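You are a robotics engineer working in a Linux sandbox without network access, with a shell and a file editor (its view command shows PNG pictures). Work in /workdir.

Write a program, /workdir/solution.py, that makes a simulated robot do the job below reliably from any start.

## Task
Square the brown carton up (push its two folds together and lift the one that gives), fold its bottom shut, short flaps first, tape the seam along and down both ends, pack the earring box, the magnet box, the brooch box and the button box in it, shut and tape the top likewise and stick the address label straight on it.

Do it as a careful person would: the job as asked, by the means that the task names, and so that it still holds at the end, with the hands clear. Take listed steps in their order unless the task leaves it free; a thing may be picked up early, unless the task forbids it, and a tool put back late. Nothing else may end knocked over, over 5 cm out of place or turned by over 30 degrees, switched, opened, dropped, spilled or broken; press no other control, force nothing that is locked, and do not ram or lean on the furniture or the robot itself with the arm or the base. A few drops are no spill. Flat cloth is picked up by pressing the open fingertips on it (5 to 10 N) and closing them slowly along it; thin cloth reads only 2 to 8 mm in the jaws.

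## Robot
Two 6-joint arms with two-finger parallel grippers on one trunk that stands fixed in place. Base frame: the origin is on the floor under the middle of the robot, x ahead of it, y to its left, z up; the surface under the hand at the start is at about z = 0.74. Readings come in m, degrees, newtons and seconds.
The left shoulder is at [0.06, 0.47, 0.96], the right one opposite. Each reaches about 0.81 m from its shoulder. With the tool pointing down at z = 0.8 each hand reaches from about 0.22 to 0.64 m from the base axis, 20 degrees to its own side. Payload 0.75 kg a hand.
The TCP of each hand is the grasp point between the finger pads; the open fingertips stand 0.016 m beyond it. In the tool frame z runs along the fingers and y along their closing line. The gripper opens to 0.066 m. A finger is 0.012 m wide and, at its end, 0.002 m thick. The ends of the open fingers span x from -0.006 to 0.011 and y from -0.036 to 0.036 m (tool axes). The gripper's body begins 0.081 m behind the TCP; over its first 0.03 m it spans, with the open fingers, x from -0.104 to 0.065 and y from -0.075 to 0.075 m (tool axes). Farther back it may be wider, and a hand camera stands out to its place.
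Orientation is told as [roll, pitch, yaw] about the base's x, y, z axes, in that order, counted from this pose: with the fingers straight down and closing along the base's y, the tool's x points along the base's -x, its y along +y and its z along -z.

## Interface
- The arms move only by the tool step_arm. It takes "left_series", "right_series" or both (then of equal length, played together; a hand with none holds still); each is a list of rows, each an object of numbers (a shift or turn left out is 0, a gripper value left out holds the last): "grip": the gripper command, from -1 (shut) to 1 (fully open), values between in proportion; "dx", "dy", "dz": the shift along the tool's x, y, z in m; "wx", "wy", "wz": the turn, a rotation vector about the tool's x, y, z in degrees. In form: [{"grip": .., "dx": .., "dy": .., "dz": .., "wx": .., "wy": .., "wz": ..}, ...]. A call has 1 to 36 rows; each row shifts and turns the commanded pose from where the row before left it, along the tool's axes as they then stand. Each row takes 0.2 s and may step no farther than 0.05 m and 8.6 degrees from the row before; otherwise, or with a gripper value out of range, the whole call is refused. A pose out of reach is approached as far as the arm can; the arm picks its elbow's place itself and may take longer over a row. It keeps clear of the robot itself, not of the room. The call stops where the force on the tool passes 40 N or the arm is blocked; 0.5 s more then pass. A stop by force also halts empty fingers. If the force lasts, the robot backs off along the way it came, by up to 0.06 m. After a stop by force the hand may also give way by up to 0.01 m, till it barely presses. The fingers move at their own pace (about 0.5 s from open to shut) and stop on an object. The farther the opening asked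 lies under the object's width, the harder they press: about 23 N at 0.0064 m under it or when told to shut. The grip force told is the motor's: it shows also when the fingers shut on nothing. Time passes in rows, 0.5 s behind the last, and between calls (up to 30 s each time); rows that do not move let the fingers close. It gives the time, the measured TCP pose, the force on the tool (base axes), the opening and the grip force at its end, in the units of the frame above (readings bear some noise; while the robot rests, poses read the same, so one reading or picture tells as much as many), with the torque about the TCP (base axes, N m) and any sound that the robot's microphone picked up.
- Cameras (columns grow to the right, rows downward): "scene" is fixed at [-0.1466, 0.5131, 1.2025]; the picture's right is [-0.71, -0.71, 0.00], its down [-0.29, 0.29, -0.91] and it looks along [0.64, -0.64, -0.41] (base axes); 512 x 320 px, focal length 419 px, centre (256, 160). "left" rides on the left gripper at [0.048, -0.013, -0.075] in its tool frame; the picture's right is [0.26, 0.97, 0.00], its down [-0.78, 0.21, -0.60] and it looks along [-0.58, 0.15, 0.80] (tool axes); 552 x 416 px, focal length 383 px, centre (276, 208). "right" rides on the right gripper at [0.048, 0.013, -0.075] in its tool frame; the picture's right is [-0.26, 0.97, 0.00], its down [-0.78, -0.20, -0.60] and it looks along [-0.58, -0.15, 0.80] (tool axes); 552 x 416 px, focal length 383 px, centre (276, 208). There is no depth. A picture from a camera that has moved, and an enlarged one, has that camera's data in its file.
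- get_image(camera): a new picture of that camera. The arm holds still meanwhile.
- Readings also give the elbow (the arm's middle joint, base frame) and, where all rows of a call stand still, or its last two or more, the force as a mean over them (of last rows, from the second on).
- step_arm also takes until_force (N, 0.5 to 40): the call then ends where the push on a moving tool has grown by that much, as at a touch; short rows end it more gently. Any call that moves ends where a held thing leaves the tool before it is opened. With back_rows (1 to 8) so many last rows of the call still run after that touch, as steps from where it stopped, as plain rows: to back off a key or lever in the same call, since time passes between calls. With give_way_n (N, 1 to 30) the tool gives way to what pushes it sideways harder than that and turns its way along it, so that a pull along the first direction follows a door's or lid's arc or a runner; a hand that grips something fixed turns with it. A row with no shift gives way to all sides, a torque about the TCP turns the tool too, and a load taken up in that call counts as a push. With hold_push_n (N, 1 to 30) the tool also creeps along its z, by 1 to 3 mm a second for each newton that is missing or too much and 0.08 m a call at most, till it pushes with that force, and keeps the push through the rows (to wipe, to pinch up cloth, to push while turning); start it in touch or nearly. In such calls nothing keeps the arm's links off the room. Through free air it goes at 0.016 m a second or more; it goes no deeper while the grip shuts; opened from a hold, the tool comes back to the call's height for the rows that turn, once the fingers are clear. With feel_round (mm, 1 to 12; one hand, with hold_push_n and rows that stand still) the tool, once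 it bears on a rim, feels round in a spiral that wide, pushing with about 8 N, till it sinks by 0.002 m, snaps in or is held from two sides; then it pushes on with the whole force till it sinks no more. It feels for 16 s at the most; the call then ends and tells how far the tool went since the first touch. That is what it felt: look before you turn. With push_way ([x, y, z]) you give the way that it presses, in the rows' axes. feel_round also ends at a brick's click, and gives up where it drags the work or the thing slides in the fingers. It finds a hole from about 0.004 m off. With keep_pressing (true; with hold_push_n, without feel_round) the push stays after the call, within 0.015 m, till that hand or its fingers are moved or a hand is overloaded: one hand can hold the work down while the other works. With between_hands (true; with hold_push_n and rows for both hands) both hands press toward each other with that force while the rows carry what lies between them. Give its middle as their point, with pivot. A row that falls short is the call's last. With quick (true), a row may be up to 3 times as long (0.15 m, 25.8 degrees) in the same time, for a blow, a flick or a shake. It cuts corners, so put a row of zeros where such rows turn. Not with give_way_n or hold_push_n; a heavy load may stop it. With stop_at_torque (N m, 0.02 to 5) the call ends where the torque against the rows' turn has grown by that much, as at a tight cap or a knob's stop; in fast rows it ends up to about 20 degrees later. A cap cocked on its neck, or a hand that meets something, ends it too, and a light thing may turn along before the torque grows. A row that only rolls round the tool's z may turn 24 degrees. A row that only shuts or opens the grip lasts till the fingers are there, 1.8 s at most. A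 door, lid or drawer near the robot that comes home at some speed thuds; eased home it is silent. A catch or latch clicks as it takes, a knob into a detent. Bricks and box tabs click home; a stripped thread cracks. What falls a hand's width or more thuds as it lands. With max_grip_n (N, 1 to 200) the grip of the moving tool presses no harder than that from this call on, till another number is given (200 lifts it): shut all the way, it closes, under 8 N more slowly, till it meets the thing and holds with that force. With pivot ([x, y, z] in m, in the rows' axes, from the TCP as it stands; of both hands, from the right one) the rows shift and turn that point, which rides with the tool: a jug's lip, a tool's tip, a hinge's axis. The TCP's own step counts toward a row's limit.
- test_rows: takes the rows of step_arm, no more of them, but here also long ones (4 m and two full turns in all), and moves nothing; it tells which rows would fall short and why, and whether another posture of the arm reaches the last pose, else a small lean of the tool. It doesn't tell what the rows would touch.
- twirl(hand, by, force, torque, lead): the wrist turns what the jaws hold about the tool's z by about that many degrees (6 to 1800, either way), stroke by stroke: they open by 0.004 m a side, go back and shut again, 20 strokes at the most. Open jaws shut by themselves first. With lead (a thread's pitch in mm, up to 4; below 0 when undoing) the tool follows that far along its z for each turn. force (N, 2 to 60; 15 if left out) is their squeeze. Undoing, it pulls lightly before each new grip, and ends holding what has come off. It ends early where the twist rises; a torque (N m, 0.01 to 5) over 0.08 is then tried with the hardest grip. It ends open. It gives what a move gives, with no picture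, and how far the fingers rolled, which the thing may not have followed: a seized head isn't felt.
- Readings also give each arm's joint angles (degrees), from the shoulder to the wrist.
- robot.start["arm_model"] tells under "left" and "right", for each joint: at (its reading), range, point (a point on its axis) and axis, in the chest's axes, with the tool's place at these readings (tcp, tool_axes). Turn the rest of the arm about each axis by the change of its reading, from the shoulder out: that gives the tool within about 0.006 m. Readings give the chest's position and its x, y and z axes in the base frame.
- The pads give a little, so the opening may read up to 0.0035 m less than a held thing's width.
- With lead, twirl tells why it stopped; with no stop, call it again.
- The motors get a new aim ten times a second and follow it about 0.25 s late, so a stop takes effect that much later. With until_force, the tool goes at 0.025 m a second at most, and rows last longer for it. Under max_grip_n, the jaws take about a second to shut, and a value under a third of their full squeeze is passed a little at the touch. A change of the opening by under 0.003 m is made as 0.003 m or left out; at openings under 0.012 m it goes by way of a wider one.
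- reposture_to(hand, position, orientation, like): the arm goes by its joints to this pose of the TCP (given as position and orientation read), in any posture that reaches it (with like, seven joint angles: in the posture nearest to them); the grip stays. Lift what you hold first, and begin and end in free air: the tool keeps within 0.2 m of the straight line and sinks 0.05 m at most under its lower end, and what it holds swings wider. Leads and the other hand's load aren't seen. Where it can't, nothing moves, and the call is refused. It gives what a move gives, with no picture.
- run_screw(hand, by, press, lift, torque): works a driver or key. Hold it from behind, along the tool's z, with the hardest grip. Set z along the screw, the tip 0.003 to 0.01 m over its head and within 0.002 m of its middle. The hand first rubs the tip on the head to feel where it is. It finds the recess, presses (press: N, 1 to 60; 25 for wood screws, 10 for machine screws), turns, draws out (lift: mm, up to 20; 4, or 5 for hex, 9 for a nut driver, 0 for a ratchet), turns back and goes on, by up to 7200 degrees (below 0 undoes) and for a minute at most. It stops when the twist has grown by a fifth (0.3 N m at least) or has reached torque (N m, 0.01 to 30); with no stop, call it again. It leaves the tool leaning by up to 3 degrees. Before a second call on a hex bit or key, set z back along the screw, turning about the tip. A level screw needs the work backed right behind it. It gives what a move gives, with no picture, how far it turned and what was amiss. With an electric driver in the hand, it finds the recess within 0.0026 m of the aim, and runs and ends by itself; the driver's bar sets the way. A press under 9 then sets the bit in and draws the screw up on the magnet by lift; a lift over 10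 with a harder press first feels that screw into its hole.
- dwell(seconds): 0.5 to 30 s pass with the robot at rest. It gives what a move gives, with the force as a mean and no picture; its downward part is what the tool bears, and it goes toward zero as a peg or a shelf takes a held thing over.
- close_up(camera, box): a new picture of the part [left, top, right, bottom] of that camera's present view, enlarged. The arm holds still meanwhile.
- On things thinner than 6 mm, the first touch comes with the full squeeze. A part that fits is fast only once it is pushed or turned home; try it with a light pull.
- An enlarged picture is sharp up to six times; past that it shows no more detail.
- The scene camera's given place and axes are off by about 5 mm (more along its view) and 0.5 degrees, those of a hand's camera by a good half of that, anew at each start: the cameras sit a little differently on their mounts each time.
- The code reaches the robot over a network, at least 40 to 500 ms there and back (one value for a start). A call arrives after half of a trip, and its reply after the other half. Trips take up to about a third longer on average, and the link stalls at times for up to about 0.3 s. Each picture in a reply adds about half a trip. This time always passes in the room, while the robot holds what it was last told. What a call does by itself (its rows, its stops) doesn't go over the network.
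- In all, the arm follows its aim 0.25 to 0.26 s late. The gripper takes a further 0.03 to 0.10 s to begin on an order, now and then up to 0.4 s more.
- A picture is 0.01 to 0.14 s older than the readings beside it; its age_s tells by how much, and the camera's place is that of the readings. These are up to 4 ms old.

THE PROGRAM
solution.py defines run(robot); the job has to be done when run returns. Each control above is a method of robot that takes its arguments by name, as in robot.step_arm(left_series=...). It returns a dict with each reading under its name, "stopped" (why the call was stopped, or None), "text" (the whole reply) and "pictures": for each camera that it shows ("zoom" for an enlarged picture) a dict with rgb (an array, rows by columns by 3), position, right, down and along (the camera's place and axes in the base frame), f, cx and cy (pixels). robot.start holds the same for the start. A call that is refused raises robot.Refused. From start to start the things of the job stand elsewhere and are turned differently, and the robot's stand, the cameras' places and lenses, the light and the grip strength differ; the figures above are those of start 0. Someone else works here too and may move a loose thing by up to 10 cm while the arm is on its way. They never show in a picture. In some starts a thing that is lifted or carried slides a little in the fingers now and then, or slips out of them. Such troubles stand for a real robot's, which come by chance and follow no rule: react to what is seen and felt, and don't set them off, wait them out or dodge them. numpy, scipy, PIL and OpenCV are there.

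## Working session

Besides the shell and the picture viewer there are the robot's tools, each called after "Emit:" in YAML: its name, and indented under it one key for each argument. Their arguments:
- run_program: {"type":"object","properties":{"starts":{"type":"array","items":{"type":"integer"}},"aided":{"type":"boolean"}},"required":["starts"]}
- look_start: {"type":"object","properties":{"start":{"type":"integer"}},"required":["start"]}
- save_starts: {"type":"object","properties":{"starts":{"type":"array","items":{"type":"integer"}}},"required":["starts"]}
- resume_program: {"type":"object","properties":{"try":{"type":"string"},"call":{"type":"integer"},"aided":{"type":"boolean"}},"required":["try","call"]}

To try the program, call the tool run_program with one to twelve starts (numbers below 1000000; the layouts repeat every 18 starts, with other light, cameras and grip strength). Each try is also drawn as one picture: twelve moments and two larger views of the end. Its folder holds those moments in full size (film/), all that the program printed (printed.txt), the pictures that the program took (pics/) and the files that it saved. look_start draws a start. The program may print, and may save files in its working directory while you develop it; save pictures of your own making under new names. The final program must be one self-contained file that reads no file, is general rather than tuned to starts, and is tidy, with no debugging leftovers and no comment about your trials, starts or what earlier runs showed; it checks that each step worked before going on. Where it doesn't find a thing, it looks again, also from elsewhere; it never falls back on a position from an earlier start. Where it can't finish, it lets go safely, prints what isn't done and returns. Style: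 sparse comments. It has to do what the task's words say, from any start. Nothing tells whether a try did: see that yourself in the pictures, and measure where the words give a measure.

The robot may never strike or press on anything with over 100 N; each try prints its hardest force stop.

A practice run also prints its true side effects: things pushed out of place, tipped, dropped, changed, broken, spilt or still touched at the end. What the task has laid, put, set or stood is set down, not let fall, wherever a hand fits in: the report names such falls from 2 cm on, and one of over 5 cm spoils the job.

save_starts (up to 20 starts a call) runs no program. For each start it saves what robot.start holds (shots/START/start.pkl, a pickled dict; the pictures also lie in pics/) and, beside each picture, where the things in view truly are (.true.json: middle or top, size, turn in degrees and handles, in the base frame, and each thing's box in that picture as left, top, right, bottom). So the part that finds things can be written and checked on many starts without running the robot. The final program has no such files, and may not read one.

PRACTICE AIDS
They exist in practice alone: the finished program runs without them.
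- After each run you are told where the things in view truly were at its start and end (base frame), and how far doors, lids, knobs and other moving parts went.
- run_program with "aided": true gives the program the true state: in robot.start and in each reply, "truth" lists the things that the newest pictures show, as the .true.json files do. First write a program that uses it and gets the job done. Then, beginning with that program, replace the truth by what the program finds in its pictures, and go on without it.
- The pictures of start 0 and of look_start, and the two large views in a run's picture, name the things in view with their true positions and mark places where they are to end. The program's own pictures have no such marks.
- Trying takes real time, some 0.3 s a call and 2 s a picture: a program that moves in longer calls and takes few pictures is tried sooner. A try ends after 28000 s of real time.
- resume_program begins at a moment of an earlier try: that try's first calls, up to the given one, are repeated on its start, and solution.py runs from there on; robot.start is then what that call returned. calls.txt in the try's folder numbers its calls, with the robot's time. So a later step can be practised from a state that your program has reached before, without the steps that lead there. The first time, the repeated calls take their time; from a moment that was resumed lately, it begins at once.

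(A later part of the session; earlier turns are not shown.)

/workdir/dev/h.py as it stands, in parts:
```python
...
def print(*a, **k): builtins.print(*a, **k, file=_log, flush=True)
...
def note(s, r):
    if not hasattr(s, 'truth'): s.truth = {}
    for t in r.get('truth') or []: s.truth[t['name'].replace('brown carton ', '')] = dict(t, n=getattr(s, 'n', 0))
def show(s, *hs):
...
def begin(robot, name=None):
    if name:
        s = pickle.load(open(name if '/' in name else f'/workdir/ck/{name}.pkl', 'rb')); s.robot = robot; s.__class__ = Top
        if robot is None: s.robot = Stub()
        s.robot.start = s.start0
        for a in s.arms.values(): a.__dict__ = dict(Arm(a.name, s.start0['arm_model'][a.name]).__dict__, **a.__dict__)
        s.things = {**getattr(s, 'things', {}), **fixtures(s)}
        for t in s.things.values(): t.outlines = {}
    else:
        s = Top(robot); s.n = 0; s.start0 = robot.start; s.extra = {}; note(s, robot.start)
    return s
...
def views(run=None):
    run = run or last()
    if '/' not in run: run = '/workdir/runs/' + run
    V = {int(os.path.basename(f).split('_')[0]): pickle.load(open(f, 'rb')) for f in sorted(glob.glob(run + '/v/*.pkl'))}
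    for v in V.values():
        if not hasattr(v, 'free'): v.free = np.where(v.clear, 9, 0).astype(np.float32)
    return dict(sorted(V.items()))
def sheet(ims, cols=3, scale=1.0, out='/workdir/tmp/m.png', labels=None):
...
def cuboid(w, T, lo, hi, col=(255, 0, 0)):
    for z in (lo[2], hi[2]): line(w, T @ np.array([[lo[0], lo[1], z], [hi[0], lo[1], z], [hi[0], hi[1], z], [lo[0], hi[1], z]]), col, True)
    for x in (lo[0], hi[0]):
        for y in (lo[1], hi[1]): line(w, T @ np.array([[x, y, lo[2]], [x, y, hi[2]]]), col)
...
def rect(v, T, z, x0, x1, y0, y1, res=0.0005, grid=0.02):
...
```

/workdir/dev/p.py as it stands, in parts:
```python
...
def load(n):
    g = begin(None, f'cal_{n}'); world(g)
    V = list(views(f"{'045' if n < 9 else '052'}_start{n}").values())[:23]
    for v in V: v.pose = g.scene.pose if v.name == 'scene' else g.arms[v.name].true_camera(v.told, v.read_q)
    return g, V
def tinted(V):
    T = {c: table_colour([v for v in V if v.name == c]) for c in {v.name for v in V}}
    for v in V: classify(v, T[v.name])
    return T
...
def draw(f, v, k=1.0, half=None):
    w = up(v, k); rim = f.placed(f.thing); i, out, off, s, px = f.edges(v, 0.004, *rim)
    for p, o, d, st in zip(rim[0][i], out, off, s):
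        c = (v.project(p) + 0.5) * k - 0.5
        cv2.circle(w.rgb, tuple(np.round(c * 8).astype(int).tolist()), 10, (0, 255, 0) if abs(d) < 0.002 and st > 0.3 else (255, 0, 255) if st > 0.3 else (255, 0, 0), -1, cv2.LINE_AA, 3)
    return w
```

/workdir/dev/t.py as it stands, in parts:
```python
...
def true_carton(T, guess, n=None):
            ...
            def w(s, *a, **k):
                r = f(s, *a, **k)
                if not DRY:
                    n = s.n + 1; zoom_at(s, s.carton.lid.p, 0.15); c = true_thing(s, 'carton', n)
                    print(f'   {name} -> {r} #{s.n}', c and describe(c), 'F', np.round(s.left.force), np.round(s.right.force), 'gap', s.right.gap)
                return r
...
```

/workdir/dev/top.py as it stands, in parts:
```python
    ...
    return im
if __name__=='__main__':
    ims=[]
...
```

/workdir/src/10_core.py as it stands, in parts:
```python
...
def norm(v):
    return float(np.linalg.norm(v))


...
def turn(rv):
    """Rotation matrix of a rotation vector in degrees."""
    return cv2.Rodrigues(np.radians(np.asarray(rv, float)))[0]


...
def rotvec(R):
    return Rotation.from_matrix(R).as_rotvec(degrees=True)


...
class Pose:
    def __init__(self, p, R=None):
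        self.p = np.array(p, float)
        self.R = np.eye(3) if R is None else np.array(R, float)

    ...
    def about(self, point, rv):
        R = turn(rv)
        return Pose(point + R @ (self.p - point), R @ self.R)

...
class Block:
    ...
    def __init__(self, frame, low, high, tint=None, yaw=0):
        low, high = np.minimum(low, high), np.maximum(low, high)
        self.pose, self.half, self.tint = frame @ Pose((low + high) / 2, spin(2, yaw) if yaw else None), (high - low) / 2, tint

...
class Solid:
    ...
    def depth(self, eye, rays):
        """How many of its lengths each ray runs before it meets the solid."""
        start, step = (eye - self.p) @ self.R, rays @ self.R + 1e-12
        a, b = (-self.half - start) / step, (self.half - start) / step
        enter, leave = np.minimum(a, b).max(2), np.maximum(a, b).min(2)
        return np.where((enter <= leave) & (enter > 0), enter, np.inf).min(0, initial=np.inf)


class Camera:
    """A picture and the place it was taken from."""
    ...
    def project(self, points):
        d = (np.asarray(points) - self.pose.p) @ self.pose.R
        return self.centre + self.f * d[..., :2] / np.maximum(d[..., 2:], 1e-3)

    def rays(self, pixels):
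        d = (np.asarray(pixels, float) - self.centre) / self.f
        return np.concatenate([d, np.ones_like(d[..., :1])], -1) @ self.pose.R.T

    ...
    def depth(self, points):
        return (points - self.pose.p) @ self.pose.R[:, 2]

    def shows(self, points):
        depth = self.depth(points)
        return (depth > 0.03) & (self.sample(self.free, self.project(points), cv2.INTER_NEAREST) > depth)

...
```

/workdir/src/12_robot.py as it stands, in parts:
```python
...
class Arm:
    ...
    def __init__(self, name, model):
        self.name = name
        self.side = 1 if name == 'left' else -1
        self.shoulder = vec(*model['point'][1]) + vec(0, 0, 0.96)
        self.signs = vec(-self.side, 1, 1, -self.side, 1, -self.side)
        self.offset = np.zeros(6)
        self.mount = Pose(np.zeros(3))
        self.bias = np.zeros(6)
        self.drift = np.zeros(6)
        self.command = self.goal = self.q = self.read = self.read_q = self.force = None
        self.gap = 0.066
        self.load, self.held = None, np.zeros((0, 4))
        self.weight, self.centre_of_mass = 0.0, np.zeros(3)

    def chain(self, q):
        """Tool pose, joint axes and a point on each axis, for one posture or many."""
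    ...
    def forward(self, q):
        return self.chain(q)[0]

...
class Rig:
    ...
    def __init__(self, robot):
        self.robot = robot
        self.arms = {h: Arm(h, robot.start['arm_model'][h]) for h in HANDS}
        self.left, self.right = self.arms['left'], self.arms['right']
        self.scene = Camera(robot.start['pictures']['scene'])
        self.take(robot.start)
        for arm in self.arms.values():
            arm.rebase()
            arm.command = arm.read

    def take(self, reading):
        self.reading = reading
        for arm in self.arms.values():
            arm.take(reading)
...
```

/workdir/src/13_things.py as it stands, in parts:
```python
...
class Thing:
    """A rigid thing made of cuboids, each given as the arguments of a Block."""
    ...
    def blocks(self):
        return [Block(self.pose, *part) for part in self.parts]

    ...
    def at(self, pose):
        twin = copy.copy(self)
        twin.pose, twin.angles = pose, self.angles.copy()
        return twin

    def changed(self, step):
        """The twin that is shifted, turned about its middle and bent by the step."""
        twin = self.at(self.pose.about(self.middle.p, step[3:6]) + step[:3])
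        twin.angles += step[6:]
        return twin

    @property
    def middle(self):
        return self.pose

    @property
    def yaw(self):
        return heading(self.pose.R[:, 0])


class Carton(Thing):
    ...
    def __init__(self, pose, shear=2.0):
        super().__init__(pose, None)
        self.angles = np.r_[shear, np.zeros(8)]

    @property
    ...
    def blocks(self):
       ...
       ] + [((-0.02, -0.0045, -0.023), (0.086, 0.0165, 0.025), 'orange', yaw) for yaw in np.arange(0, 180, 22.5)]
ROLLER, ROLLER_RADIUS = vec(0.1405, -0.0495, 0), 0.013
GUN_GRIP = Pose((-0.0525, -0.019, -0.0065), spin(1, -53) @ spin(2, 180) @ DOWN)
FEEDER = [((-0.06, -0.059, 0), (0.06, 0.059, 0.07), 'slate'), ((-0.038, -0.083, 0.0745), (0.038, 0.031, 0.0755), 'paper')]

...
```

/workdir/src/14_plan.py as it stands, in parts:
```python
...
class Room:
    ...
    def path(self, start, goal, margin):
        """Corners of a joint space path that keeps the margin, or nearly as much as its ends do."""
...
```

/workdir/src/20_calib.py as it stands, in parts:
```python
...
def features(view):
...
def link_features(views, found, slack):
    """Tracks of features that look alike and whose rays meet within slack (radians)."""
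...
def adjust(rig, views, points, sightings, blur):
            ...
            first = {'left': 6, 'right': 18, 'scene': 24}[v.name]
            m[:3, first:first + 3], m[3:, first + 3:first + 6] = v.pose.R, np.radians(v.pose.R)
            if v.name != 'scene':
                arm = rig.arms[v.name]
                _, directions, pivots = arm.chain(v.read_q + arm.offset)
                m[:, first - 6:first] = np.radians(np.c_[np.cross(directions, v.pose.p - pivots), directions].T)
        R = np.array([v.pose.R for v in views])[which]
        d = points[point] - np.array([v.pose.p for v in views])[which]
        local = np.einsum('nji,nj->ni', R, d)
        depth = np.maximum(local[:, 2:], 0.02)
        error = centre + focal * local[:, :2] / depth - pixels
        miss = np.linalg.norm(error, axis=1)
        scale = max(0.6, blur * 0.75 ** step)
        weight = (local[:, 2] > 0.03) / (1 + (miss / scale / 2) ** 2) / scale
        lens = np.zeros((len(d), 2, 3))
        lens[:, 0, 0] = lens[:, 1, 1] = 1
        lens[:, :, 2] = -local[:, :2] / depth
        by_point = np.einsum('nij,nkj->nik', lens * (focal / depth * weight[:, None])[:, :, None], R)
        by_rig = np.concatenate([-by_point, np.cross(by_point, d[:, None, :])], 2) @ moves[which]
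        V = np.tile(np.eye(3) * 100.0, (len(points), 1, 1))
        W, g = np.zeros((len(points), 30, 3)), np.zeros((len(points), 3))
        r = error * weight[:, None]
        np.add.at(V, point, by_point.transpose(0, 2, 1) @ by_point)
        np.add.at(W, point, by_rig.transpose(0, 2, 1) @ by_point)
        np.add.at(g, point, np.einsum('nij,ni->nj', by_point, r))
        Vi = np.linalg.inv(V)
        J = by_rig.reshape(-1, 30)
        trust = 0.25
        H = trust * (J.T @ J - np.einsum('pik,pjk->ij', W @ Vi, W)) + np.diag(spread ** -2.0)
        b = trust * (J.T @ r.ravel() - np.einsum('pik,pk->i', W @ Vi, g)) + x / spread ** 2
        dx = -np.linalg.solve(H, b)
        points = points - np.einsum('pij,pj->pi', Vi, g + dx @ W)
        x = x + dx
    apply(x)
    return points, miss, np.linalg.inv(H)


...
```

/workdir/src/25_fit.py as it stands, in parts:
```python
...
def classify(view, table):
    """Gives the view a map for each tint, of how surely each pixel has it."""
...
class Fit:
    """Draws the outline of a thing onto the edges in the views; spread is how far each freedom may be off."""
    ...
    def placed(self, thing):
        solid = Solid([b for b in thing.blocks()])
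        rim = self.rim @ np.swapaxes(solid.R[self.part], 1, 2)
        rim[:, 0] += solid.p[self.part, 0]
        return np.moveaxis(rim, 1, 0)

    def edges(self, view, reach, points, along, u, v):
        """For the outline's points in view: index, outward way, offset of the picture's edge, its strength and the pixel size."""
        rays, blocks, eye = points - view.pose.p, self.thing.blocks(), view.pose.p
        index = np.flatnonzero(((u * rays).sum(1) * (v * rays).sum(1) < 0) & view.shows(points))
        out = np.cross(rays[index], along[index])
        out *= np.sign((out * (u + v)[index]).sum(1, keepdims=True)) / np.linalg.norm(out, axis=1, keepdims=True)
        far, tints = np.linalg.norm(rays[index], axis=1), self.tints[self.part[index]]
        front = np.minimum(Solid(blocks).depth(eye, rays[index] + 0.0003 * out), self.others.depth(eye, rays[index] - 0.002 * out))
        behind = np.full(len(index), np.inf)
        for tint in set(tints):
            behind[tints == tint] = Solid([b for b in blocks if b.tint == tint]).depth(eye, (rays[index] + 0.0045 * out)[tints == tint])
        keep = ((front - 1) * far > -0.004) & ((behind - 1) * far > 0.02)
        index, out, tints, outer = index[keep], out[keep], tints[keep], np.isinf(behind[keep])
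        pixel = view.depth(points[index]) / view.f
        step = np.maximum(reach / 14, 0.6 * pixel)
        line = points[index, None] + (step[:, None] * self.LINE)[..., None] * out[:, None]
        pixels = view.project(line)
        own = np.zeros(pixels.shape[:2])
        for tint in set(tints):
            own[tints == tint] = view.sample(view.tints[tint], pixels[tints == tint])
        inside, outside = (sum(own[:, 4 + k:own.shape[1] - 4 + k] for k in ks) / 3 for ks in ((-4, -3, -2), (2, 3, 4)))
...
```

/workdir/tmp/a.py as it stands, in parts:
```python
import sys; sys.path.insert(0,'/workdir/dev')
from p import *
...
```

```bash
cd /workdir; cat > tmp/k0.py <<'EOF'
import sys; sys.path.insert(0,'/workdir/dev')
from p import *
ONT=[0.02,0.02,0.006,0.5,0.5,15]
for n in map(int,sys.argv[1:]):
    g,V=load(n); tinted(V); others=Solid(g.things['robot'].blocks())
    F=[features(v) for v in V]; P,S=link_features(V,F,0.005)
    e=np.array([norm(V[int(i)].project(P[int(p)])-(u,w)) for i,p,u,w in S]); S=S[e<2.0]
    cnt=np.bincount(S[:,1].astype(int),minlength=len(P)); S=S[cnt[S[:,1].astype(int)]>=3]
    A=[]
    for name in ['carton',*BOXES]:
        T=g.things[name]; sp=ONT+([1.0]+[0.01]*8)*(name=='carton')
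        f=Fit(Fit(T,V,others,sp).thing,V,others,sp)
        for loc in ([(0,0,0.013)] if name in BOXES else [(-0.1,-0.075,0.1),(0.25,-0.075,0.1),(-0.1,-0.075,-0.1),(0.25,-0.075,-0.1)]):
            A.append((T.pose@vec(*loc),f.thing.pose@vec(*loc)))
    pickle.dump(dict(P=P,S=S,A=np.array(A),V=[(v.name,v.told,getattr(v,'read_q',None),v.f,v.centre,v.pose) for v in V],arms=g.arms),open(f'tmp/k_{n}.pkl','wb'))
    print(n,len(P),len(S))
EOF
(python3 tmp/k0.py 0 1 2 3 4 5 6 7 8 > tmp/o1.txt 2>&1 &  python3 tmp/k0.py 9 10 11 12 13 14 15 16 17 > tmp/o2.txt 2>&1; wait); cat tmp/o1.txt tmp/o2.txt | tr '\n' ';'
cat > tmp/k1.py <<'EOF'
import sys; sys.path.insert(0,'/workdir/dev')
from p import *
def torque(a,q):
    tool,directions,points=a.chain(q); lever=lambda j,p:np.cross(p-points[j],-Z)@directions[j]; hand=tool.p-0.11*tool.R[:,2]
    return vec(0,0.4*lever(1,points[2])+0.6*lever(1,points[3]),0.4*lever(2,points[3]),0,0,0)+[0.7*lever(j,hand) for j in range(6)]
GROUPS=dict(off=[1,1,1,3,3,4],mt=[0.004]*3,mr=[0.25]*3,flex=[1e-6,3,3,10,10,1e-6],play=[1e-6,1e-6,0.5,0.5,0.5,0.5],base=[0.01]*3,tilt=[1,1],link=[0.005]*2,scale=[1.0]*6)
def unpack(x,keys):
    d={k:np.zeros(len(v)) for k,v in GROUPS.items()}; i=0
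    for k in keys: d[k]=x[i:i+len(GROUPS[k])]; i+=len(GROUPS[k])
    return d
def campose(a,d,told,rq,tq,rel):
    a=copy.copy(a); a.UPPER=Arm.UPPER+d['link'][0]; a.FORE=Arm.FORE+d['link'][1]
    T=a.forward(rq+d['off']+d['flex']*tq+d['play']*np.tanh(tq/0.005)+d['scale']*0.01*(rq-[0,0,100,0,70,0]))
    return (T.about(a.shoulder,np.r_[d['tilt'],0])+d['base'])@rel@Pose(d['mt'],turn(d['mr']))
def solve(n,keys,anchor):
    D=pickle.load(open(f'tmp/k_{n}.pkl','rb')); V=D['V']; S=D['S']; P=D['P'].copy(); arms=D['arms']; A=D['A']
    sp=np.concatenate([GROUPS[k] for k in keys]); m=len(sp); sp=np.r_[sp,sp,[0.007]*3,[0.5]*3]; N=len(sp); x=np.zeros(N)
    for j,h in enumerate(HANDS): x[j*m:j*m+6]=arms[h].offset
    pre=[(torque(arms[v[0]],v[2]),arms[v[0]].forward(v[2]).inv@v[1]) if v[0]!='scene' else None for v in V]
    def pose(x,i):
        v=V[i]
        if v[0]=='scene': return v[1]@Pose(x[-6:-3],turn(x[-3:]))
        j=HANDS.index(v[0]); return campose(arms[v[0]],unpack(x[j*m:(j+1)*m],keys),v[1],v[2],*pre[i])
    n0=len(P); P=np.vstack([P,A[:,1]]); ex=[]
    for i,v in enumerate(V):
        for k,p in enumerate(A[:,1]):
            l=v[5].inv@p; px=v[4]+v[3]*l[:2]/l[2]
            if l[2]>0.05 and (px>0).all() and (px<2*v[4]).all(): ex.append((i,n0+k,*px))
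    S=np.vstack([S,ex]); which,point,pix=S[:,0].astype(int),S[:,1].astype(int),S[:,2:]
    f=np.array([v[3] for v in V])[which,None]; c=np.array([v[4] for v in V])[which]
    for it in range(7):
        T=[pose(x,i) for i in range(len(V))]
        if it in (0,3):
            M=np.zeros((len(V),6,N))
            for i,v in enumerate(V):
                j=2 if v[0]=='scene' else HANDS.index(v[0])
                for k in range(j*m,min((j+1)*m,N)):
                    y=x.copy(); h=sp[k]*0.01; y[k]+=h; U=pose(y,i); M[i,:,k]=np.r_[U.p-T[i].p,np.radians(rotvec(U.R@T[i].R.T))]/h
        R=np.array([t.R for t in T])[which]; d=P[point]-np.array([t.p for t in T])[which]; l=np.einsum('nji,nj->ni',R,d); z=l[:,2:]
        e=c+f*l[:,:2]/z-pix; miss=np.linalg.norm(e,axis=1); sc=max(0.6,8*0.4**it); w=1/np.sqrt(1+(miss/sc)**2)/0.4
        L=np.zeros((len(d),2,3)); L[:,0,0]=L[:,1,1]=1; L[:,:,2]=-l[:,:2]/z
        Jp=np.einsum('nij,nkj->nik',L*(f/z*w[:,None])[:,:,None],R); Jr=np.concatenate([-Jp,np.cross(Jp,d[:,None,:])],2)@M[which]
        Vv=np.tile(np.eye(3)*1.0,(len(P),1,1)); W=np.zeros((len(P),N,3)); gg=np.zeros((len(P),3)); r=e*w[:,None]
        if anchor: Vv[n0:]+=np.eye(3)/0.0005**2; gg[n0:]+=(P[n0:]-A[:,0])/0.0005**2
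        np.add.at(Vv,point,Jp.transpose(0,2,1)@Jp); np.add.at(W,point,Jr.transpose(0,2,1)@Jp); np.add.at(gg,point,np.einsum('nij,ni->nj',Jp,r))
        Vi=np.linalg.inv(Vv); J=Jr.reshape(-1,N)
        H=J.T@J-np.einsum('pik,pjk->ij',W@Vi,W)+np.diag(sp**-2.0); b=J.T@r.ravel()-np.einsum('pik,pk->i',W@Vi,gg)+x/sp**2
        dx=-np.linalg.solve(H,b); P=P-np.einsum('pij,pj->pi',Vi,gg+dx@W); x=x+dx
    return np.log(1+(miss[point<n0]/0.6)**2).mean(), np.sqrt(((P[n0:]-A[:,0])**2).sum(1).mean())*1000, [unpack(x[j*m:(j+1)*m],keys) for j in (0,1)]
if __name__=='__main__':
  for extra in ([],['flex'],['play'],['base'],['tilt'],['link'],['scale'],['flex','play'],['flex','play','base','tilt','link','scale']):
    R=[solve(n,['off','mt','mr']+extra,False) for n in (0,3,13,17,2,14)]
    print(extra,np.round([r[0] for r in R],3),np.round([r[1] for r in R],1))
EOF
python3 tmp/k1.py
```

```text
0 1564 2242;1 1397 1746;2 1280 2186;3 1914 3193;4 1541 2404;5 1875 3174;6 1446 1966;7 943 1533;8 1378 2151;9 1073 1721;10 1271 2087;11 1940 2919;12 1983 3026;13 1462 2895;14 1326 1954;15 1651 2382;16 1467 2271;17 2257 3624;[] [0.604 0.638 0.668 0.758 0.589 0.549] [ 9.   7.1 14.1  9.9  8.6  8.2]
['flex'] [0.554 0.522 0.56  0.594 0.538 0.514] [ 8.   5.7 12.7  9.7  9.4  7.8]
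['play'] [0.574 0.551 0.612 0.668 0.566 0.522] [ 9.   5.8 14.1 10.3  8.8  7.9]
['base'] [0.582 0.539 0.648 0.742 0.573 0.538] [ 8.4  3.4  9.2 19.7  2.4  5.4]
['tilt'] [0.588 0.504 0.626 0.676 0.587 0.536] [ 8.4  4.9 13.7  9.9 10.8  9.1]
['link'] [0.585 0.616 0.644 0.692 0.575 0.545] [ 8.1  6.1 12.   8.5  9.3  7.8]
['scale'] [0.555 0.553 0.551 0.604 0.534 0.524] [ 7.6  6.1 11.6  9.   9.5  8.2]
['flex', 'play'] [0.543 0.508 0.54  0.568 0.532 0.511] [ 8.   5.6 13.3 10.2  9.4  7.8]
['flex', 'play', 'base', 'tilt', 'link', 'scale'] [0.513 0.477 0.493 0.533 0.499 0.495] [2.6 3.2 8.2 8.4 5.4 3.7]
```

```bash
cd /workdir; cat > tmp/k2.py <<'EOF'
from k1 import *
keys=['off','mt','mr','flex','play','base','tilt','link']
for n in (0,3,13,17,2,14,5,9):
    c,e,D=solve(n,keys,True); print(n,round(c,3),round(e,1))
    for d in D: print('  ',' '.join(f"{k} {np.round(d[k]*(1000 if k in ('mt','base','link') else 1),1 if k not in ('mt','base','link') else 0)[{'flex':np.s_[1:5],'play':np.s_[2:]}.get(k,np.s_[:])].tolist()}" for k in keys).replace(', ',' ').replace('.0 ',' ').replace('.0]',']'))
EOF
cd tmp; PYTHONPATH=. python3 -c "import os; os.chdir('..'); import sys; sys.path.insert(0,'/workdir/tmp'); import k2"
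```

```text
Traceback (most recent call last):
  File "<string>", line 1, in <module>
    import os; os.chdir('..'); import sys; sys.path.insert(0,'/workdir/tmp'); import k2
                                                                              ^^^^^^^^^
  File "/workdir/tmp/k2.py", line 1, in <module>
    from k1 import *
  File "/workdir/tmp/k1.py", line 2, in <module>
    from p import *
  File "/workdir/dev/p.py", line 2, in <module>
    from t import *
  File "/workdir/dev/t.py", line 2, in <module>
    from h import *
  File "/workdir/dev/h.py", line 7, in <module>
    exec(compile(_src, 'm.py', 'exec'), m.__dict__)
    ~~~~^^^^^^^^^^^^^^^^^^^^^^^^^^^^^^^^^^^^^^^^^^^
  File "m.py", line 5, in <module>
    import cv2
ModuleNotFoundError: No module named 'cv2'
```

```bash
cd /workdir; python3 tmp/k2.py
```

```text
0 0.529 0.4
   off [1 -0.4 0.3 -3.3 1 -0.3] mt [-1 -0 1] mr [0.1 0.1 0.2] flex [-0.1 0.3 2.1 -0.2] play [0.1 0 0 0] base [5 3 2] tilt [-0.2 0.2] link [1 -0]
   off [-0.1 0 0 -0 -2.6 1.2] mt [1 0 4] mr [0.2 0.1 0.1] flex [0.3 -0.2 9.3 3.9] play [0 -0.1 0 0] base [-13 -1 2] tilt [0.1 -0.2] link [1 1]
3 0.487 0.5
   off [1.3 0.4 -0.3 -3.7 -1 3.4] mt [-2 -2 2] mr [-0.1 -0.2 -0.1] flex [-0 0.5 0.5 0.3] play [-0.1 0 -0 0] base [-5 2 2] tilt [-0.2 -0.1] link [1 1]
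   off [0.3 -0.4 -0.2 -1.1 -0.9 3.8] mt [-1 1 3] mr [0.3 -0.2 -0] flex [-0.1 -0.1 2.5 4.8] play [-0 -0 -0 0] base [-4 -0 -0] tilt [0.1 0.5] link [0 -0]
13 0.528 0.4
   off [-0.2 0.9 -0.4 0.5 -3.7 1.6] mt [1 -2 3] mr [0 -0.1 -0] flex [-0.3 0.7 6 -0.1] play [-0.1 0.1 0.1 0] base [-14 1 5] tilt [0.1 -0] link [2 -1]
   off [-0.4 -0.1 0.2 1 -3.4 -0.8] mt [1 0 3] mr [0.1 0.2 0.1] flex [0.3 -0.1 11.8 10.8] play [0 -0.2 -0.1 0] base [-12 -1 5] tilt [0.2 0] link [-1 1]
17 0.559 0.5
   off [0.3 0.8 -0.3 -1.5 2.4 1.1] mt [1 -1 1] mr [0.2 0.1 0.1] flex [0.1 0.8 5.2 1.1] play [-0.1 0 0 0] base [7 3 5] tilt [-0.1 -0.4] link [1 1]
   off [-0.7 0.1 0.7 2 -3.8 -3.5] mt [0 -1 1] mr [0.2 0.2 0] flex [0.1 -1.2 14.5 7.1] play [0.2 -0.2 0 0] base [-12 -3 4] tilt [0.1 -0.3] link [1 1]
2 0.518 0.5
   off [0.2 -0.1 -0.1 -0.8 -0.8 -1.1] mt [1 3 -0] mr [0.1 0 -0] flex [-0.1 0.1 0.9 -0] play [-0 0 0 0] base [-3 1 1] tilt [-0.2 0.3] link [0 -0]
   off [0.5 -0.9 -0.2 -2.5 3.9 2.5] mt [3 1 2] mr [0.4 0 -0.1] flex [0.6 1.9 8.3 -1.7] play [-0 -0.1 0 0] base [12 2 2] tilt [0.1 0.2] link [-0 2]
14 0.504 0.3
   off [-0.1 -0.2 -0.2 0.5 0.6 1.6] mt [1 -1 -3] mr [-0.1 0.2 0.1] flex [-0.1 0.1 1.5 1] play [-0 0 -0 0] base [0 -0 2] tilt [0.1 0.4] link [1 0]
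   off [-0.6 -0.1 0.2 2.1 -2.3 4.3] mt [-2 -3 2] mr [-0 0.1 0.1] flex [-0.2 -1.1 3.4 5.1] play [0 -0 -0.1 0] base [-9 -3 -0] tilt [0.2 0.1] link [1 0]
5 0.483 0.4
   off [0.6 -0.1 0.2 -2.1 0.3 1.3] mt [-4 -3 -3] mr [0.1 -0.3 -0.2] flex [0 0.7 2.3 0.1] play [0 -0 0 0] base [1 2 2] tilt [-0.2 -0.2] link [0 1]
   off [-0.6 -0.1 -0.5 1.8 -0.5 -0.6] mt [2 3 5] mr [0 0.2 0.1] flex [-0.2 -0.7 -1.3 0.3] play [-0.1 0 -0 0] base [-6 -1 -1] tilt [0.1 0.5] link [-0 -1]
9 0.46 0.3
   off [0.7 0.4 -0.1 -2.3 -2.8 -0.2] mt [1 0 6] mr [0.3 0 0] flex [0.1 0.2 3.5 1.4] play [-0 0 -0 0] base [-11 2 2] tilt [-0.2 -0.4] link [1 1]
   off [0.4 0.4 0.3 -1.4 -1 1.9] mt [1 -1 -6] mr [0.4 0 0] flex [-0.1 -1.1 1.2 4.2] play [0.1 -0 -0 0] base [-4 0 0] tilt [0 -0.5] link [-0 0]
```

```bash
cd /workdir; cat >> dev/p.py <<'EOF'
def gauge_of(g, V):
    """true frame -> calibrated frame"""
    others = Solid(g.things['robot'].blocks()); A = []
    for name in ['carton', *BOXES]:
        T = g.things[name]; sp = [0.02, 0.02, 0.006, 0.5, 0.5, 15] + ([1.0] + [0.01] * 8) * (name == 'carton')
        f = Fit(Fit(T, V, others, sp).thing, V, others, sp)
        for loc in ([(0, 0, 0.013)] if name in BOXES else [(-0.1, -0.075, 0.1), (0.25, -0.075, 0.1), (-0.1, -0.075, -0.1), (0.25, -0.075, -0.1)]):
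            A.append((T.pose @ vec(*loc), f.thing.pose @ vec(*loc)))
    A = np.array(A); R = Rotation.align_vectors(A[:, 1] - A[:, 1].mean(0), A[:, 0] - A[:, 0].mean(0))[0].as_matrix()
    return Pose(A[:, 1].mean(0) - R @ A[:, 0].mean(0), R)
EOF
cat > tmp/a.py <<'EOF'
import sys; sys.path.insert(0,'/workdir/dev')
from p import *
ims=[]
for n in (4,7):
  g,V=load(n); tinted(V); G=gauge_of(g,V)
  for name,half,k in (('gun',0.15,2),('feeder',0.085,1)):
    T=g.things[name]; T=T.at(G@T.pose); p=T.pose.p+Z*0.05*(name!='gun'); sc=[]
    for v in V:
        c=v.project(p); d=(p-v.pose.p)@v.pose.R[:,2]
        if d>0.05 and (c>60).all() and (c<v.size-60).all() and v.clear[int(c[1]),int(c[0])]: sc.append((d,v,c))
    sc.sort(key=lambda s:s[0])
    for d,v,c in sc[:k]:
        r=v.f*half/d; s=250/r; w=up(v,s)
        for b in T.blocks(): cuboid(w,b.pose,-b.half,b.half,(0,255,255))
        M=np.array([[1,0,280-s*c[0]],[0,1,190-s*c[1]]]); ims.append(cv2.warpAffine(w.rgb,M,(560,380)))
sheet(ims,3,1)
EOF
python3 tmp/a.py
```

```text
(no output)
```

View /workdir/tmp/m.png

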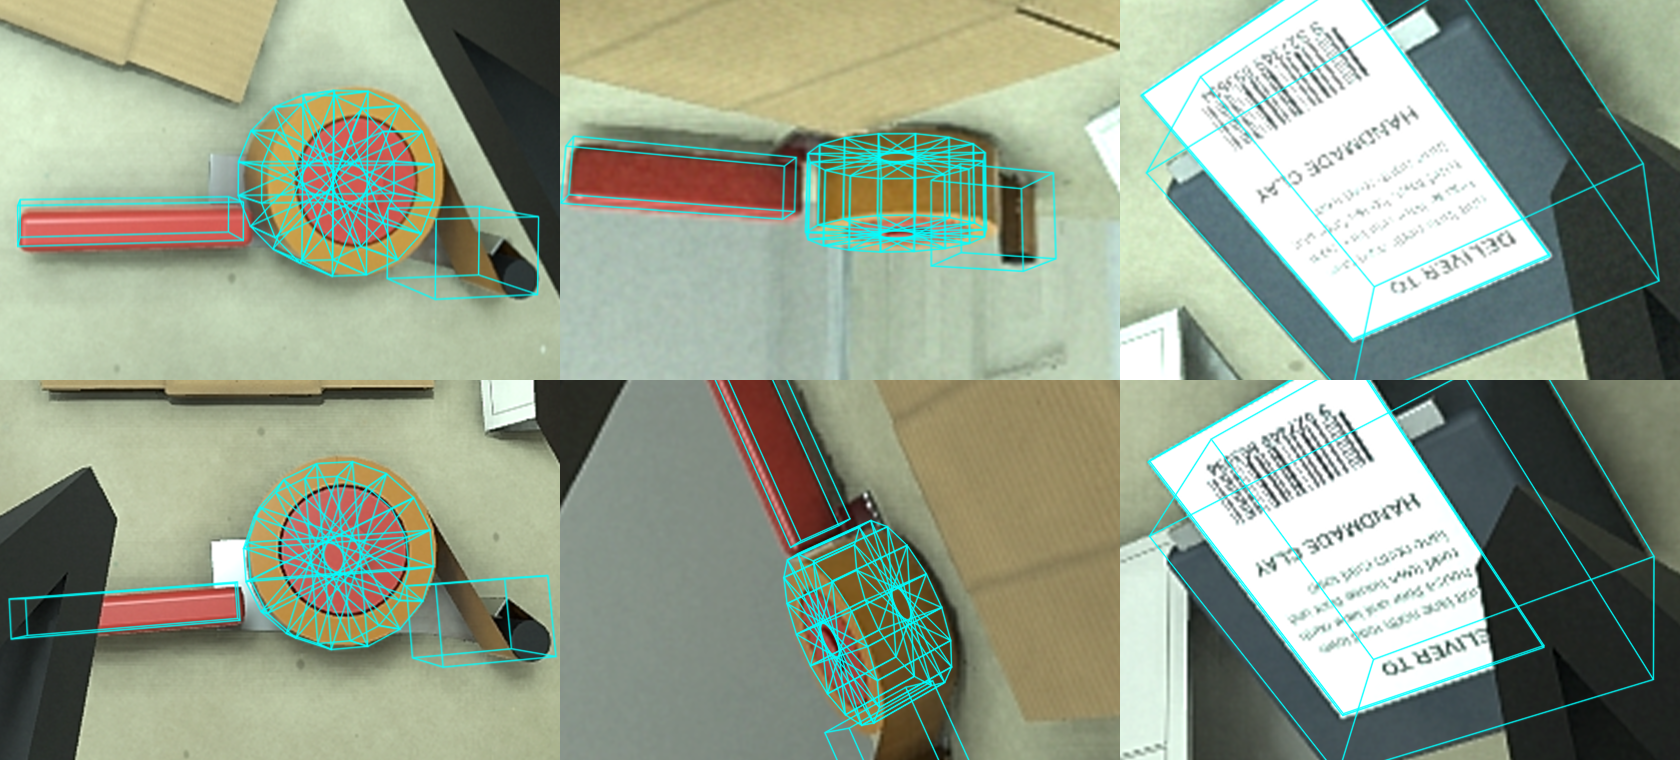

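```bash
cd /workdir; cat > tmp/a.py <<'EOF'
import sys; sys.path.insert(0,'/workdir/dev')
from p import *
data=[]
for n in range(0,18,2):
    g,V=load(n); tinted(V); data.append((g,V,gauge_of(g,V)))
def gun(p): return [(p[0:3],p[3:6],'red')]+[((p[6]-p[8]*0.99,p[7]-p[8]*0.197,p[9]),(p[6]+p[8]*0.99,p[7]+p[8]*0.197,p[10]),'orange',yaw) for yaw in np.arange(0,180,22.5)]
def fee(p): return [(p[0:3],p[3:6],'slate'),((p[6],p[7],p[10]-0.0005),(p[8],p[9],p[10]+0.0005),'paper')]
def bx(name): return lambda p:[(p[0:3],p[3:6],name)]
jobs=[('gun',gun,vec(-.153,-.027,-.02,-.027,-.005,.013,.033,.006,.0535,-.023,.025)),('feeder',fee,vec(-.06,-.059,0,.06,.059,.07,-.038,-.083,.038,.031,.075))]
jobs+=[(k,bx(k),vec(-l/2,-w/2,0,l/2,w/2,h)) for k,(l,w,h) in BOXES.items()]
for name,make,p in jobs:
  for reach in (0.014,0.008,0.005,0.004):
    J=[];r=[];w=[]
    for g,V,G in data:
        P=G@g.things[name].pose; T=Thing(P,make(p)); f=Fit.__new__(Fit); imp=Fit.improve; Fit.improve=lambda *a:None; f.__init__(T,V,Solid(g.things['robot'].blocks()),[1e-5]*6); Fit.improve=imp
        rim=f.placed(T); B=T.blocks(); loc=f.rim[:,0]/np.array([b.half for b in B])[f.part]
        def pts(q):
            B=Thing(P,make(q)).blocks(); S=Solid(B); return np.einsum('nij,nj->ni',S.R[f.part],loc*S.half[f.part,0])+S.p[f.part,0]
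        D=np.array([(pts(p+1e-4*e)-pts(p))/1e-4 for e in np.eye(len(p))])
        for v in V:
            i,out,off,s,px=f.edges(v,reach,*rim); J.append((D[:,i]*out).sum(2).T); r.append(off); w.append(s/np.hypot(0.001,px)**2)
    J,r,w=map(np.concatenate,(J,r,w)); d=0*p
    for k in range(6):
        ww=w/(1+((r-J@d)/(reach*0.3))**2)**2; d=np.linalg.solve(J.T*ww@J+np.eye(len(p))*1e6,J.T@(ww*r))
    p=p+d
  print(name,np.round(p*1000,1).tolist(),'med',np.round(np.median(np.abs(r[w>0]))*1000,2))
EOF
python3 tmp/a.py
```

```text
gun [-152.6, -27.4, -15.2, -23.1, -9.0, 14.6, 36.6, 9.0, 53.4, -24.2, 25.1] med 1.95
feeder [-58.8, -49.8, 1.7, 59.1, 57.7, 74.1, -38.0, -83.6, 38.6, 31.6, 75.7] med 0.45
earring box [-25.8, -25.7, 0.5, 25.7, 25.7, 25.9] med 0.5
magnet box [-37.2, -24.8, 1.0, 37.2, 24.7, 29.8] med 0.45
brooch box [-30.9, -24.7, 0.7, 30.6, 24.7, 23.9] med 0.39
button box [-39.6, -22.3, 1.0, 40.0, 22.3, 27.8] med 0.48
```

```bash
cd /workdir; python3 - <<'EOF'
s=open('src/13_things.py').read()
a=s.index('GUN = ['); b=s.index('ROLLER, ROLLER')
s=s[:a]+'''GUN = [((-0.153, -0.028, -0.015), (-0.023, -0.0085, 0.015), 'red'), ((0.085, -0.062, -0.029), (0.153, -0.015, 0.029))
       ] + [((-0.0164, -0.0015, -0.025), (0.0896, 0.0195, 0.025), 'orange', yaw) for yaw in np.arange(0, 180, 22.5)]
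'''+s[b:]
s=s.replace("FEEDER = [((-0.06, -0.059, 0), (0.06, 0.059, 0.07), 'slate'), ((-0.038, -0.083, 0.0745), (0.038, 0.031, 0.0755), 'paper')]",
"FEEDER = [((-0.059, -0.05, 0), (0.059, 0.058, 0.074), 'slate'), ((-0.038, -0.0835, 0.075), (0.038, 0.0315, 0.076), 'paper')]")
open('src/13_things.py','w').write(s)
EOF
cat > tmp/a.py <<'EOF'
import sys; sys.path.insert(0,'/workdir/dev')
from p import *
ims=[]
for n in (4,7,12):
    g,V=load(n); tinted(V); G=gauge_of(g,V); T=g.things['gun']; T=T.at(G@T.pose)
    f=Fit(T,V,Solid(g.things['robot'].blocks()),[0.02,0.02,0.003,1,1,15]); d=T.pose.inv@f.thing.pose
    print(np.round(d.p*1000,1),np.round(rotvec(d.R),1),f.agreement,f.doubt)
    p=f.thing.pose@ROLLER; sc=sorted([(norm(v.pose.p-p),k) for k,v in enumerate(V) if v.shows(np.array([p,p+0.03*X,p-0.03*X,p+0.03*Y,p-0.03*Y])).all()])
    for d,k in sc[:2]: ims.append(rect(V[k],f.thing.pose,0.028,0.06,0.18,-0.08,0.01,0.00025,0.01))
sheet(ims,3,1)
EOF
python3 tmp/a.py
```

```text
[ 0.3 -1.5  0.1] [ 0.4 -0.1 -0.2] 0.639648503690156 [0.0007 0.0008 0.0007 0.6485 0.2998 0.2832]
[-0.7 -0.2  0.2] [ 0.6  0.  -0.5] 0.6410256410256411 [0.0007 0.0008 0.0008 0.6452 0.3959 0.4118]
[0.8 0.4 0.4] [ 0.3 -0.5  0.4] 0.5868823594755214 [0.0007 0.0009 0.0008 0.626  0.4468 0.3799]
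```

View /workdir/tmp/m.png

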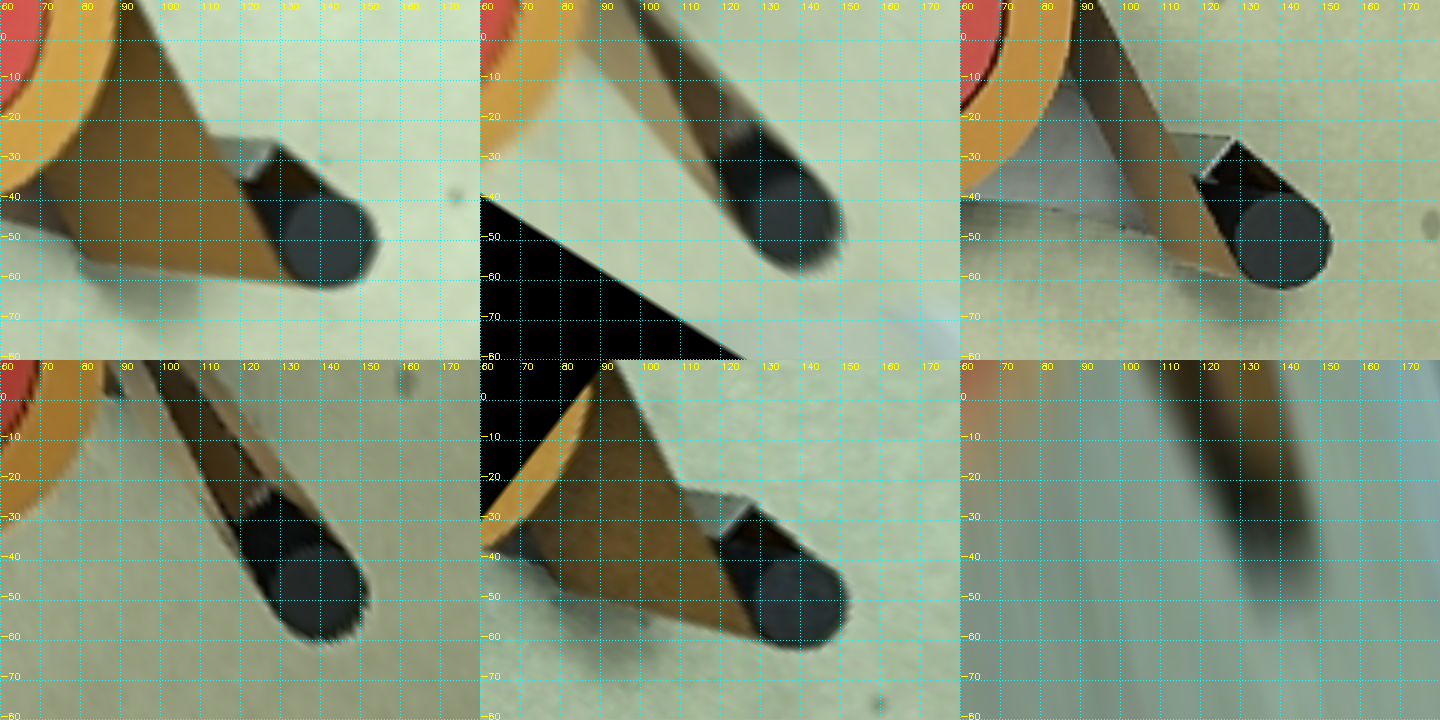

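```bash
cd /workdir; python3 - <<'EOF'
s=open('src/25_fit.py').read()
s=s.replace('''        behind = np.full(len(index), np.inf)
        for tint in set(tints):
            behind[tints == tint] = Solid([b for b in blocks if b.tint == tint]).depth(eye, (rays[index] + 0.0045 * out)[tints == tint])
''','''        behind = np.full(len(index), np.inf)
        for tint in set(tints):
            alike = Solid([b for b in blocks if b.tint == tint])
            behind[tints == tint] = np.minimum(*(alike.depth(eye, (rays[index] + past * out)[tints == tint]) for past in (0.0006, 0.0045)))
''').replace("solid = Solid([b for b in thing.blocks()])","solid = Solid(thing.blocks())")
open('src/25_fit.py','w').write(s)
s=open('src/13_things.py').read()
s=s.replace("vec(0.1405, -0.0495, 0), 0.013","vec(0.14, -0.049, 0), 0.0125")
s=s.replace('''    @property
    def middle(self):
        return self.pose
''','''    @property
    def play(self):
        """How far each angle may be from what is expected."""
        return self.angles

    @property
    def middle(self):
        return self.pose
''')
s=s.replace('''        self.angles = np.r_[shear, np.zeros(8)]
''','''        self.angles, self.taped = np.r_[shear, np.zeros(8)], frozenset()

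    @property
    def play(self):
        ends = [0.1 if roll in self.taped or self.shear < 8 else 25 if roll == self.roll else 2.5 for roll in (0, -180)]
        return np.r_[12 if self.roll == 90 else 2.5, np.repeat(ends, 4)]
''')
open('src/13_things.py','w').write(s)
s=open('src/12_robot.py').read()
s=s.replace('''            arm.command = arm.read

''','''            arm.command = arm.read
            arm.camera = Camera(robot.start['pictures'][arm.name])
            arm.lens = arm.read.inv @ arm.camera.pose

''',1)
s=s.replace("self.command = self.goal = self.q = self.read = self.read_q = self.force = None","self.command = self.goal = self.q = self.read = self.read_q = self.force = self.camera = self.lens = None")
open('src/12_robot.py','w').write(s)
s=open('dev/h.py').read()
s=s.replace("""        s.things = {**getattr""","""        for a in s.arms.values():
            a.camera = Camera(s.start0['pictures'][a.name]); a.lens = Pose(s.start0[a.name + '_position'], rpy(*s.start0[a.name + '_orientation'])).inv @ a.camera.pose
        for t in getattr(s, 'things', {}).values():
            if isinstance(t, Carton) and not hasattr(t, 'taped'): t.taped = frozenset()
        s.things = {**getattr""")
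open('dev/h.py','w').write(s)
EOF
cat > tmp/a.py <<'EOF'
import sys; sys.path.insert(0,'/workdir/dev')
from p import *
g,V=load(0); T=tinted(V); G=gauge_of(g,V); print(G.p,rotvec(G.R))
prev=g.things['carton']; rng=np.random.default_rng(0); ims=[]
for run in ('057_start0','058_start0','059_start0','064_start0'):
    W=views(run); ks=[k for k in W if W[k].name=='scene' and k+2 in W and W[k+2].name=='right']
    for k in ks:
        vs=[classify(W[j],T[W[j].name]) for j in (k,k+1,k+2)]; tr={}
        for v in vs: tr.update(v.truth)
        c=true_carton(tr,prev)
        if c is None or 'brown carton' not in vs[0].truth: continue
        prev=c; c=c.at(G@c.pose); others=Solid([b for n in ('robot','feeder','leaflet') for b in g.things[n].blocks()])
        s=c.changed(np.r_[rng.normal(size=2)*0.007,0,0,0,rng.normal()*3,rng.normal(size=9)*c.play*0.3]); t0=time.time()
        f=Fit(s,vs,others,np.r_[0.02,0.02,0.002,0.7,0.7,12,c.play])
        print(run[:3],k,np.round(c.angles[:5]).astype(int),'e',np.round((f.thing.middle.p-c.middle.p)*1000).astype(int),round(f.thing.yaw-c.yaw,1),np.round(f.thing.angles-c.angles)[:5].astype(int),'d',np.round(f.doubt[[0,1,5,6,7,8,9,10]]*[1000,1000,1,1,1,1,1,1],1),f'a {f.agreement:.2f} n {f.hits.sum():.0f} {time.time()-t0:.1f}s')
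        if run[:3]=='059' and k in (237,264): ims+=[draw(f,v) for v in vs]
sheet(ims,3,1)
EOF
python3 tmp/a.py
```

```text
[0.0051 0.0002 0.0003] [ 0.1683 -0.0064  1.057 ]
057 95 [2 0 0 0 0] e [ 1 -1  0] -0.4 [0 0 0 0 0] d [1.2 1.2 0.3 0.6 0.1 0.1 0.1 0.1] a 0.96 n 109 0.1s
057 105 [2 0 0 0 0] e [ 1 -1  0] -0.2 [0 0 0 0 0] d [1.1 1.2 0.3 0.6 0.1 0.1 0.1 0.1] a 0.96 n 110 0.1s
057 109 [2 0 0 0 0] e [ 1 -1  0] -0.2 [0 0 0 0 0] d [1.1 1.2 0.3 0.6 0.1 0.1 0.1 0.1] a 0.95 n 109 0.1s
057 116 [2 0 0 0 0] e [ 1 -1  0] -0.3 [0 0 0 0 0] d [1.1 1.2 0.3 0.6 0.1 0.1 0.1 0.1] a 0.96 n 111 0.1s
057 121 [2 0 0 0 0] e [ 1 -2  0] 0.6 [0 0 0 0 0] d [1.5 1.3 0.5 0.8 0.1 0.1 0.1 0.1] a 0.84 n 52 0.0s
057 140 [12  0  0  0  0] e [ 1 -9  0] 0.8 [0 0 0 2 1] d [2.1 2.2 0.7 1.3 1.9 1.9 2.  2.5] a 0.68 n 41 0.1s
057 146 [12  0  0  0  0] e [ 2 -1  0] -0.3 [ 0 -1 -1 -1  0] d [1.3 1.2 0.3 0.7 1.1 1.5 1.2 1.3] a 0.91 n 132 0.1s
057 156 [79  0  0  0  0] e [1 0 0] -0.4 [ 0  0  0 -2 -1] d [1.2 1.3 0.3 0.5 0.7 1.3 0.8 1.3] a 0.88 n 190 0.1s
058 159 [79  0  0  0  0] e [1 0 0] -0.3 [ 0  0  0 -2 -2] d [1.2 1.3 0.3 0.5 0.7 1.3 0.8 1.2] a 0.89 n 192 0.1s
058 164 [135   0   0   0   0] e [1 1 0] -0.4 [ 0  0  0 -1 -1] d [1.4 1.2 0.4 0.4 1.3 0.9 1.2 1. ] a 0.84 n 149 0.1s
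058 169 [87  0  0  0  0] e [1 0 0] -0.4 [ 0  0 -1 -2 -1] d [1.2 1.  0.3 0.4 0.7 1.2 0.8 1.1] a 0.90 n 225 0.1s
058 174 [135   0   0   0   0] e [1 0 0] -0.4 [ 0  1  0 -2  0] d [1.4 1.1 0.4 0.4 1.3 0.9 1.2 0.9] a 0.83 n 146 0.1s
058 179 [88  0  0  0  0] e [1 0 0] -0.5 [ 0  0  0 -2 -1] d [1.2 1.  0.3 0.4 0.7 1.3 0.9 1.2] a 0.92 n 219 0.1s
058 184 [135   0   0   0   0] e [1 1 0] -0.5 [ 0  1  0 -2  0] d [1.4 1.1 0.4 0.4 1.3 0.9 1.3 1. ] a 0.82 n 136 0.1s
058 189 [88  0  0  0  0] e [1 0 0] -0.5 [ 0  0  0 -2 -1] d [1.2 1.  0.3 0.4 0.7 1.3 0.8 1.2] a 0.93 n 214 0.1s
058 193 [88  0  0  0  0] e [0 0 0] -0.4 [ 0  0  0 -2  0] d [1.2 1.  0.4 0.4 0.7 1.3 0.8 1.2] a 0.93 n 215 0.1s
059 206 [88  0  0  0  0] e [ 1 -1 -1] -0.3 [ 0  0  0 -2 -1] d [1.6 1.4 0.3 0.5 0.8 1.4 0.9 1. ] a 0.92 n 181 0.1s
059 214 [89  0  0  0  0] e [-1 -1  0] -0.0 [ 0 -1  0  0 -1] d [1.  1.7 0.3 0.5 1.9 1.  0.8 1. ] a 0.93 n 186 0.1s
059 227 [89  0  0  0  0] e [1 0 0] -0.2 [ 0 -1  0  0 -1] d [1.5 1.4 0.3 0.4 1.5 1.4 1.6 1.6] a 0.95 n 172 0.1s
059 237 [89  0 80  0 80] e [ 4 -2 -1] -0.4 [ 0 -1 -1  1  3] d [2.2 1.3 0.3 0.5 1.9 1.5 1.9 1.1] a 0.85 n 126 0.1s
059 242 [89  0 80  0 80] e [ 3 -1 -1] -0.1 [ 0 -1  0  1  3] d [2.2 1.2 0.3 0.5 1.8 1.5 1.9 1.1] a 0.88 n 146 0.1s
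059 250 [88  0 91  0 88] e [ 4 -2 -1] -0.3 [ 0 -1 -1  0  3] d [2.2 1.3 0.3 0.5 1.9 1.6 1.9 1. ] a 0.85 n 122 0.1s
059 255 [88  0 91  0 88] e [-1  1  0] -0.0 [ 0  0 -2  1  2] d [ 0.8  1.8  0.3  0.4  1.6 24.1  1.2  1. ] a 0.90 n 146 0.1s
059 264 [91 50 91 52 88] e [-1  1  0] 0.3 [ 0  0 -1  2 -3] d [ 0.8  1.8  0.3  0.5  0.7 24.3  0.9  1.3] a 0.88 n 164 0.1s
064 271 [89 50 91 52 88] e [-1  1  0] 0.0 [0 1 1 1 2] d [1.2 1.4 0.3 0.4 1.4 1.5 0.9 1.2] a 0.88 n 173 0.1s
064 279 [89 49 91 52 88] e [ 1  0 -1] -0.5 [-1 -4 -1  1  1] d [1.2 1.5 0.2 1.  2.  1.4 1.5 1. ] a 0.83 n 152 0.1s
064 284 [89 49 91 52 88] e [ 2 -1 -1] -0.3 [ 0 -2 -2  1  1] d [1.9 2.5 0.3 1.4 0.8 1.  1.2 1. ] a 0.81 n 99 0.1s
```

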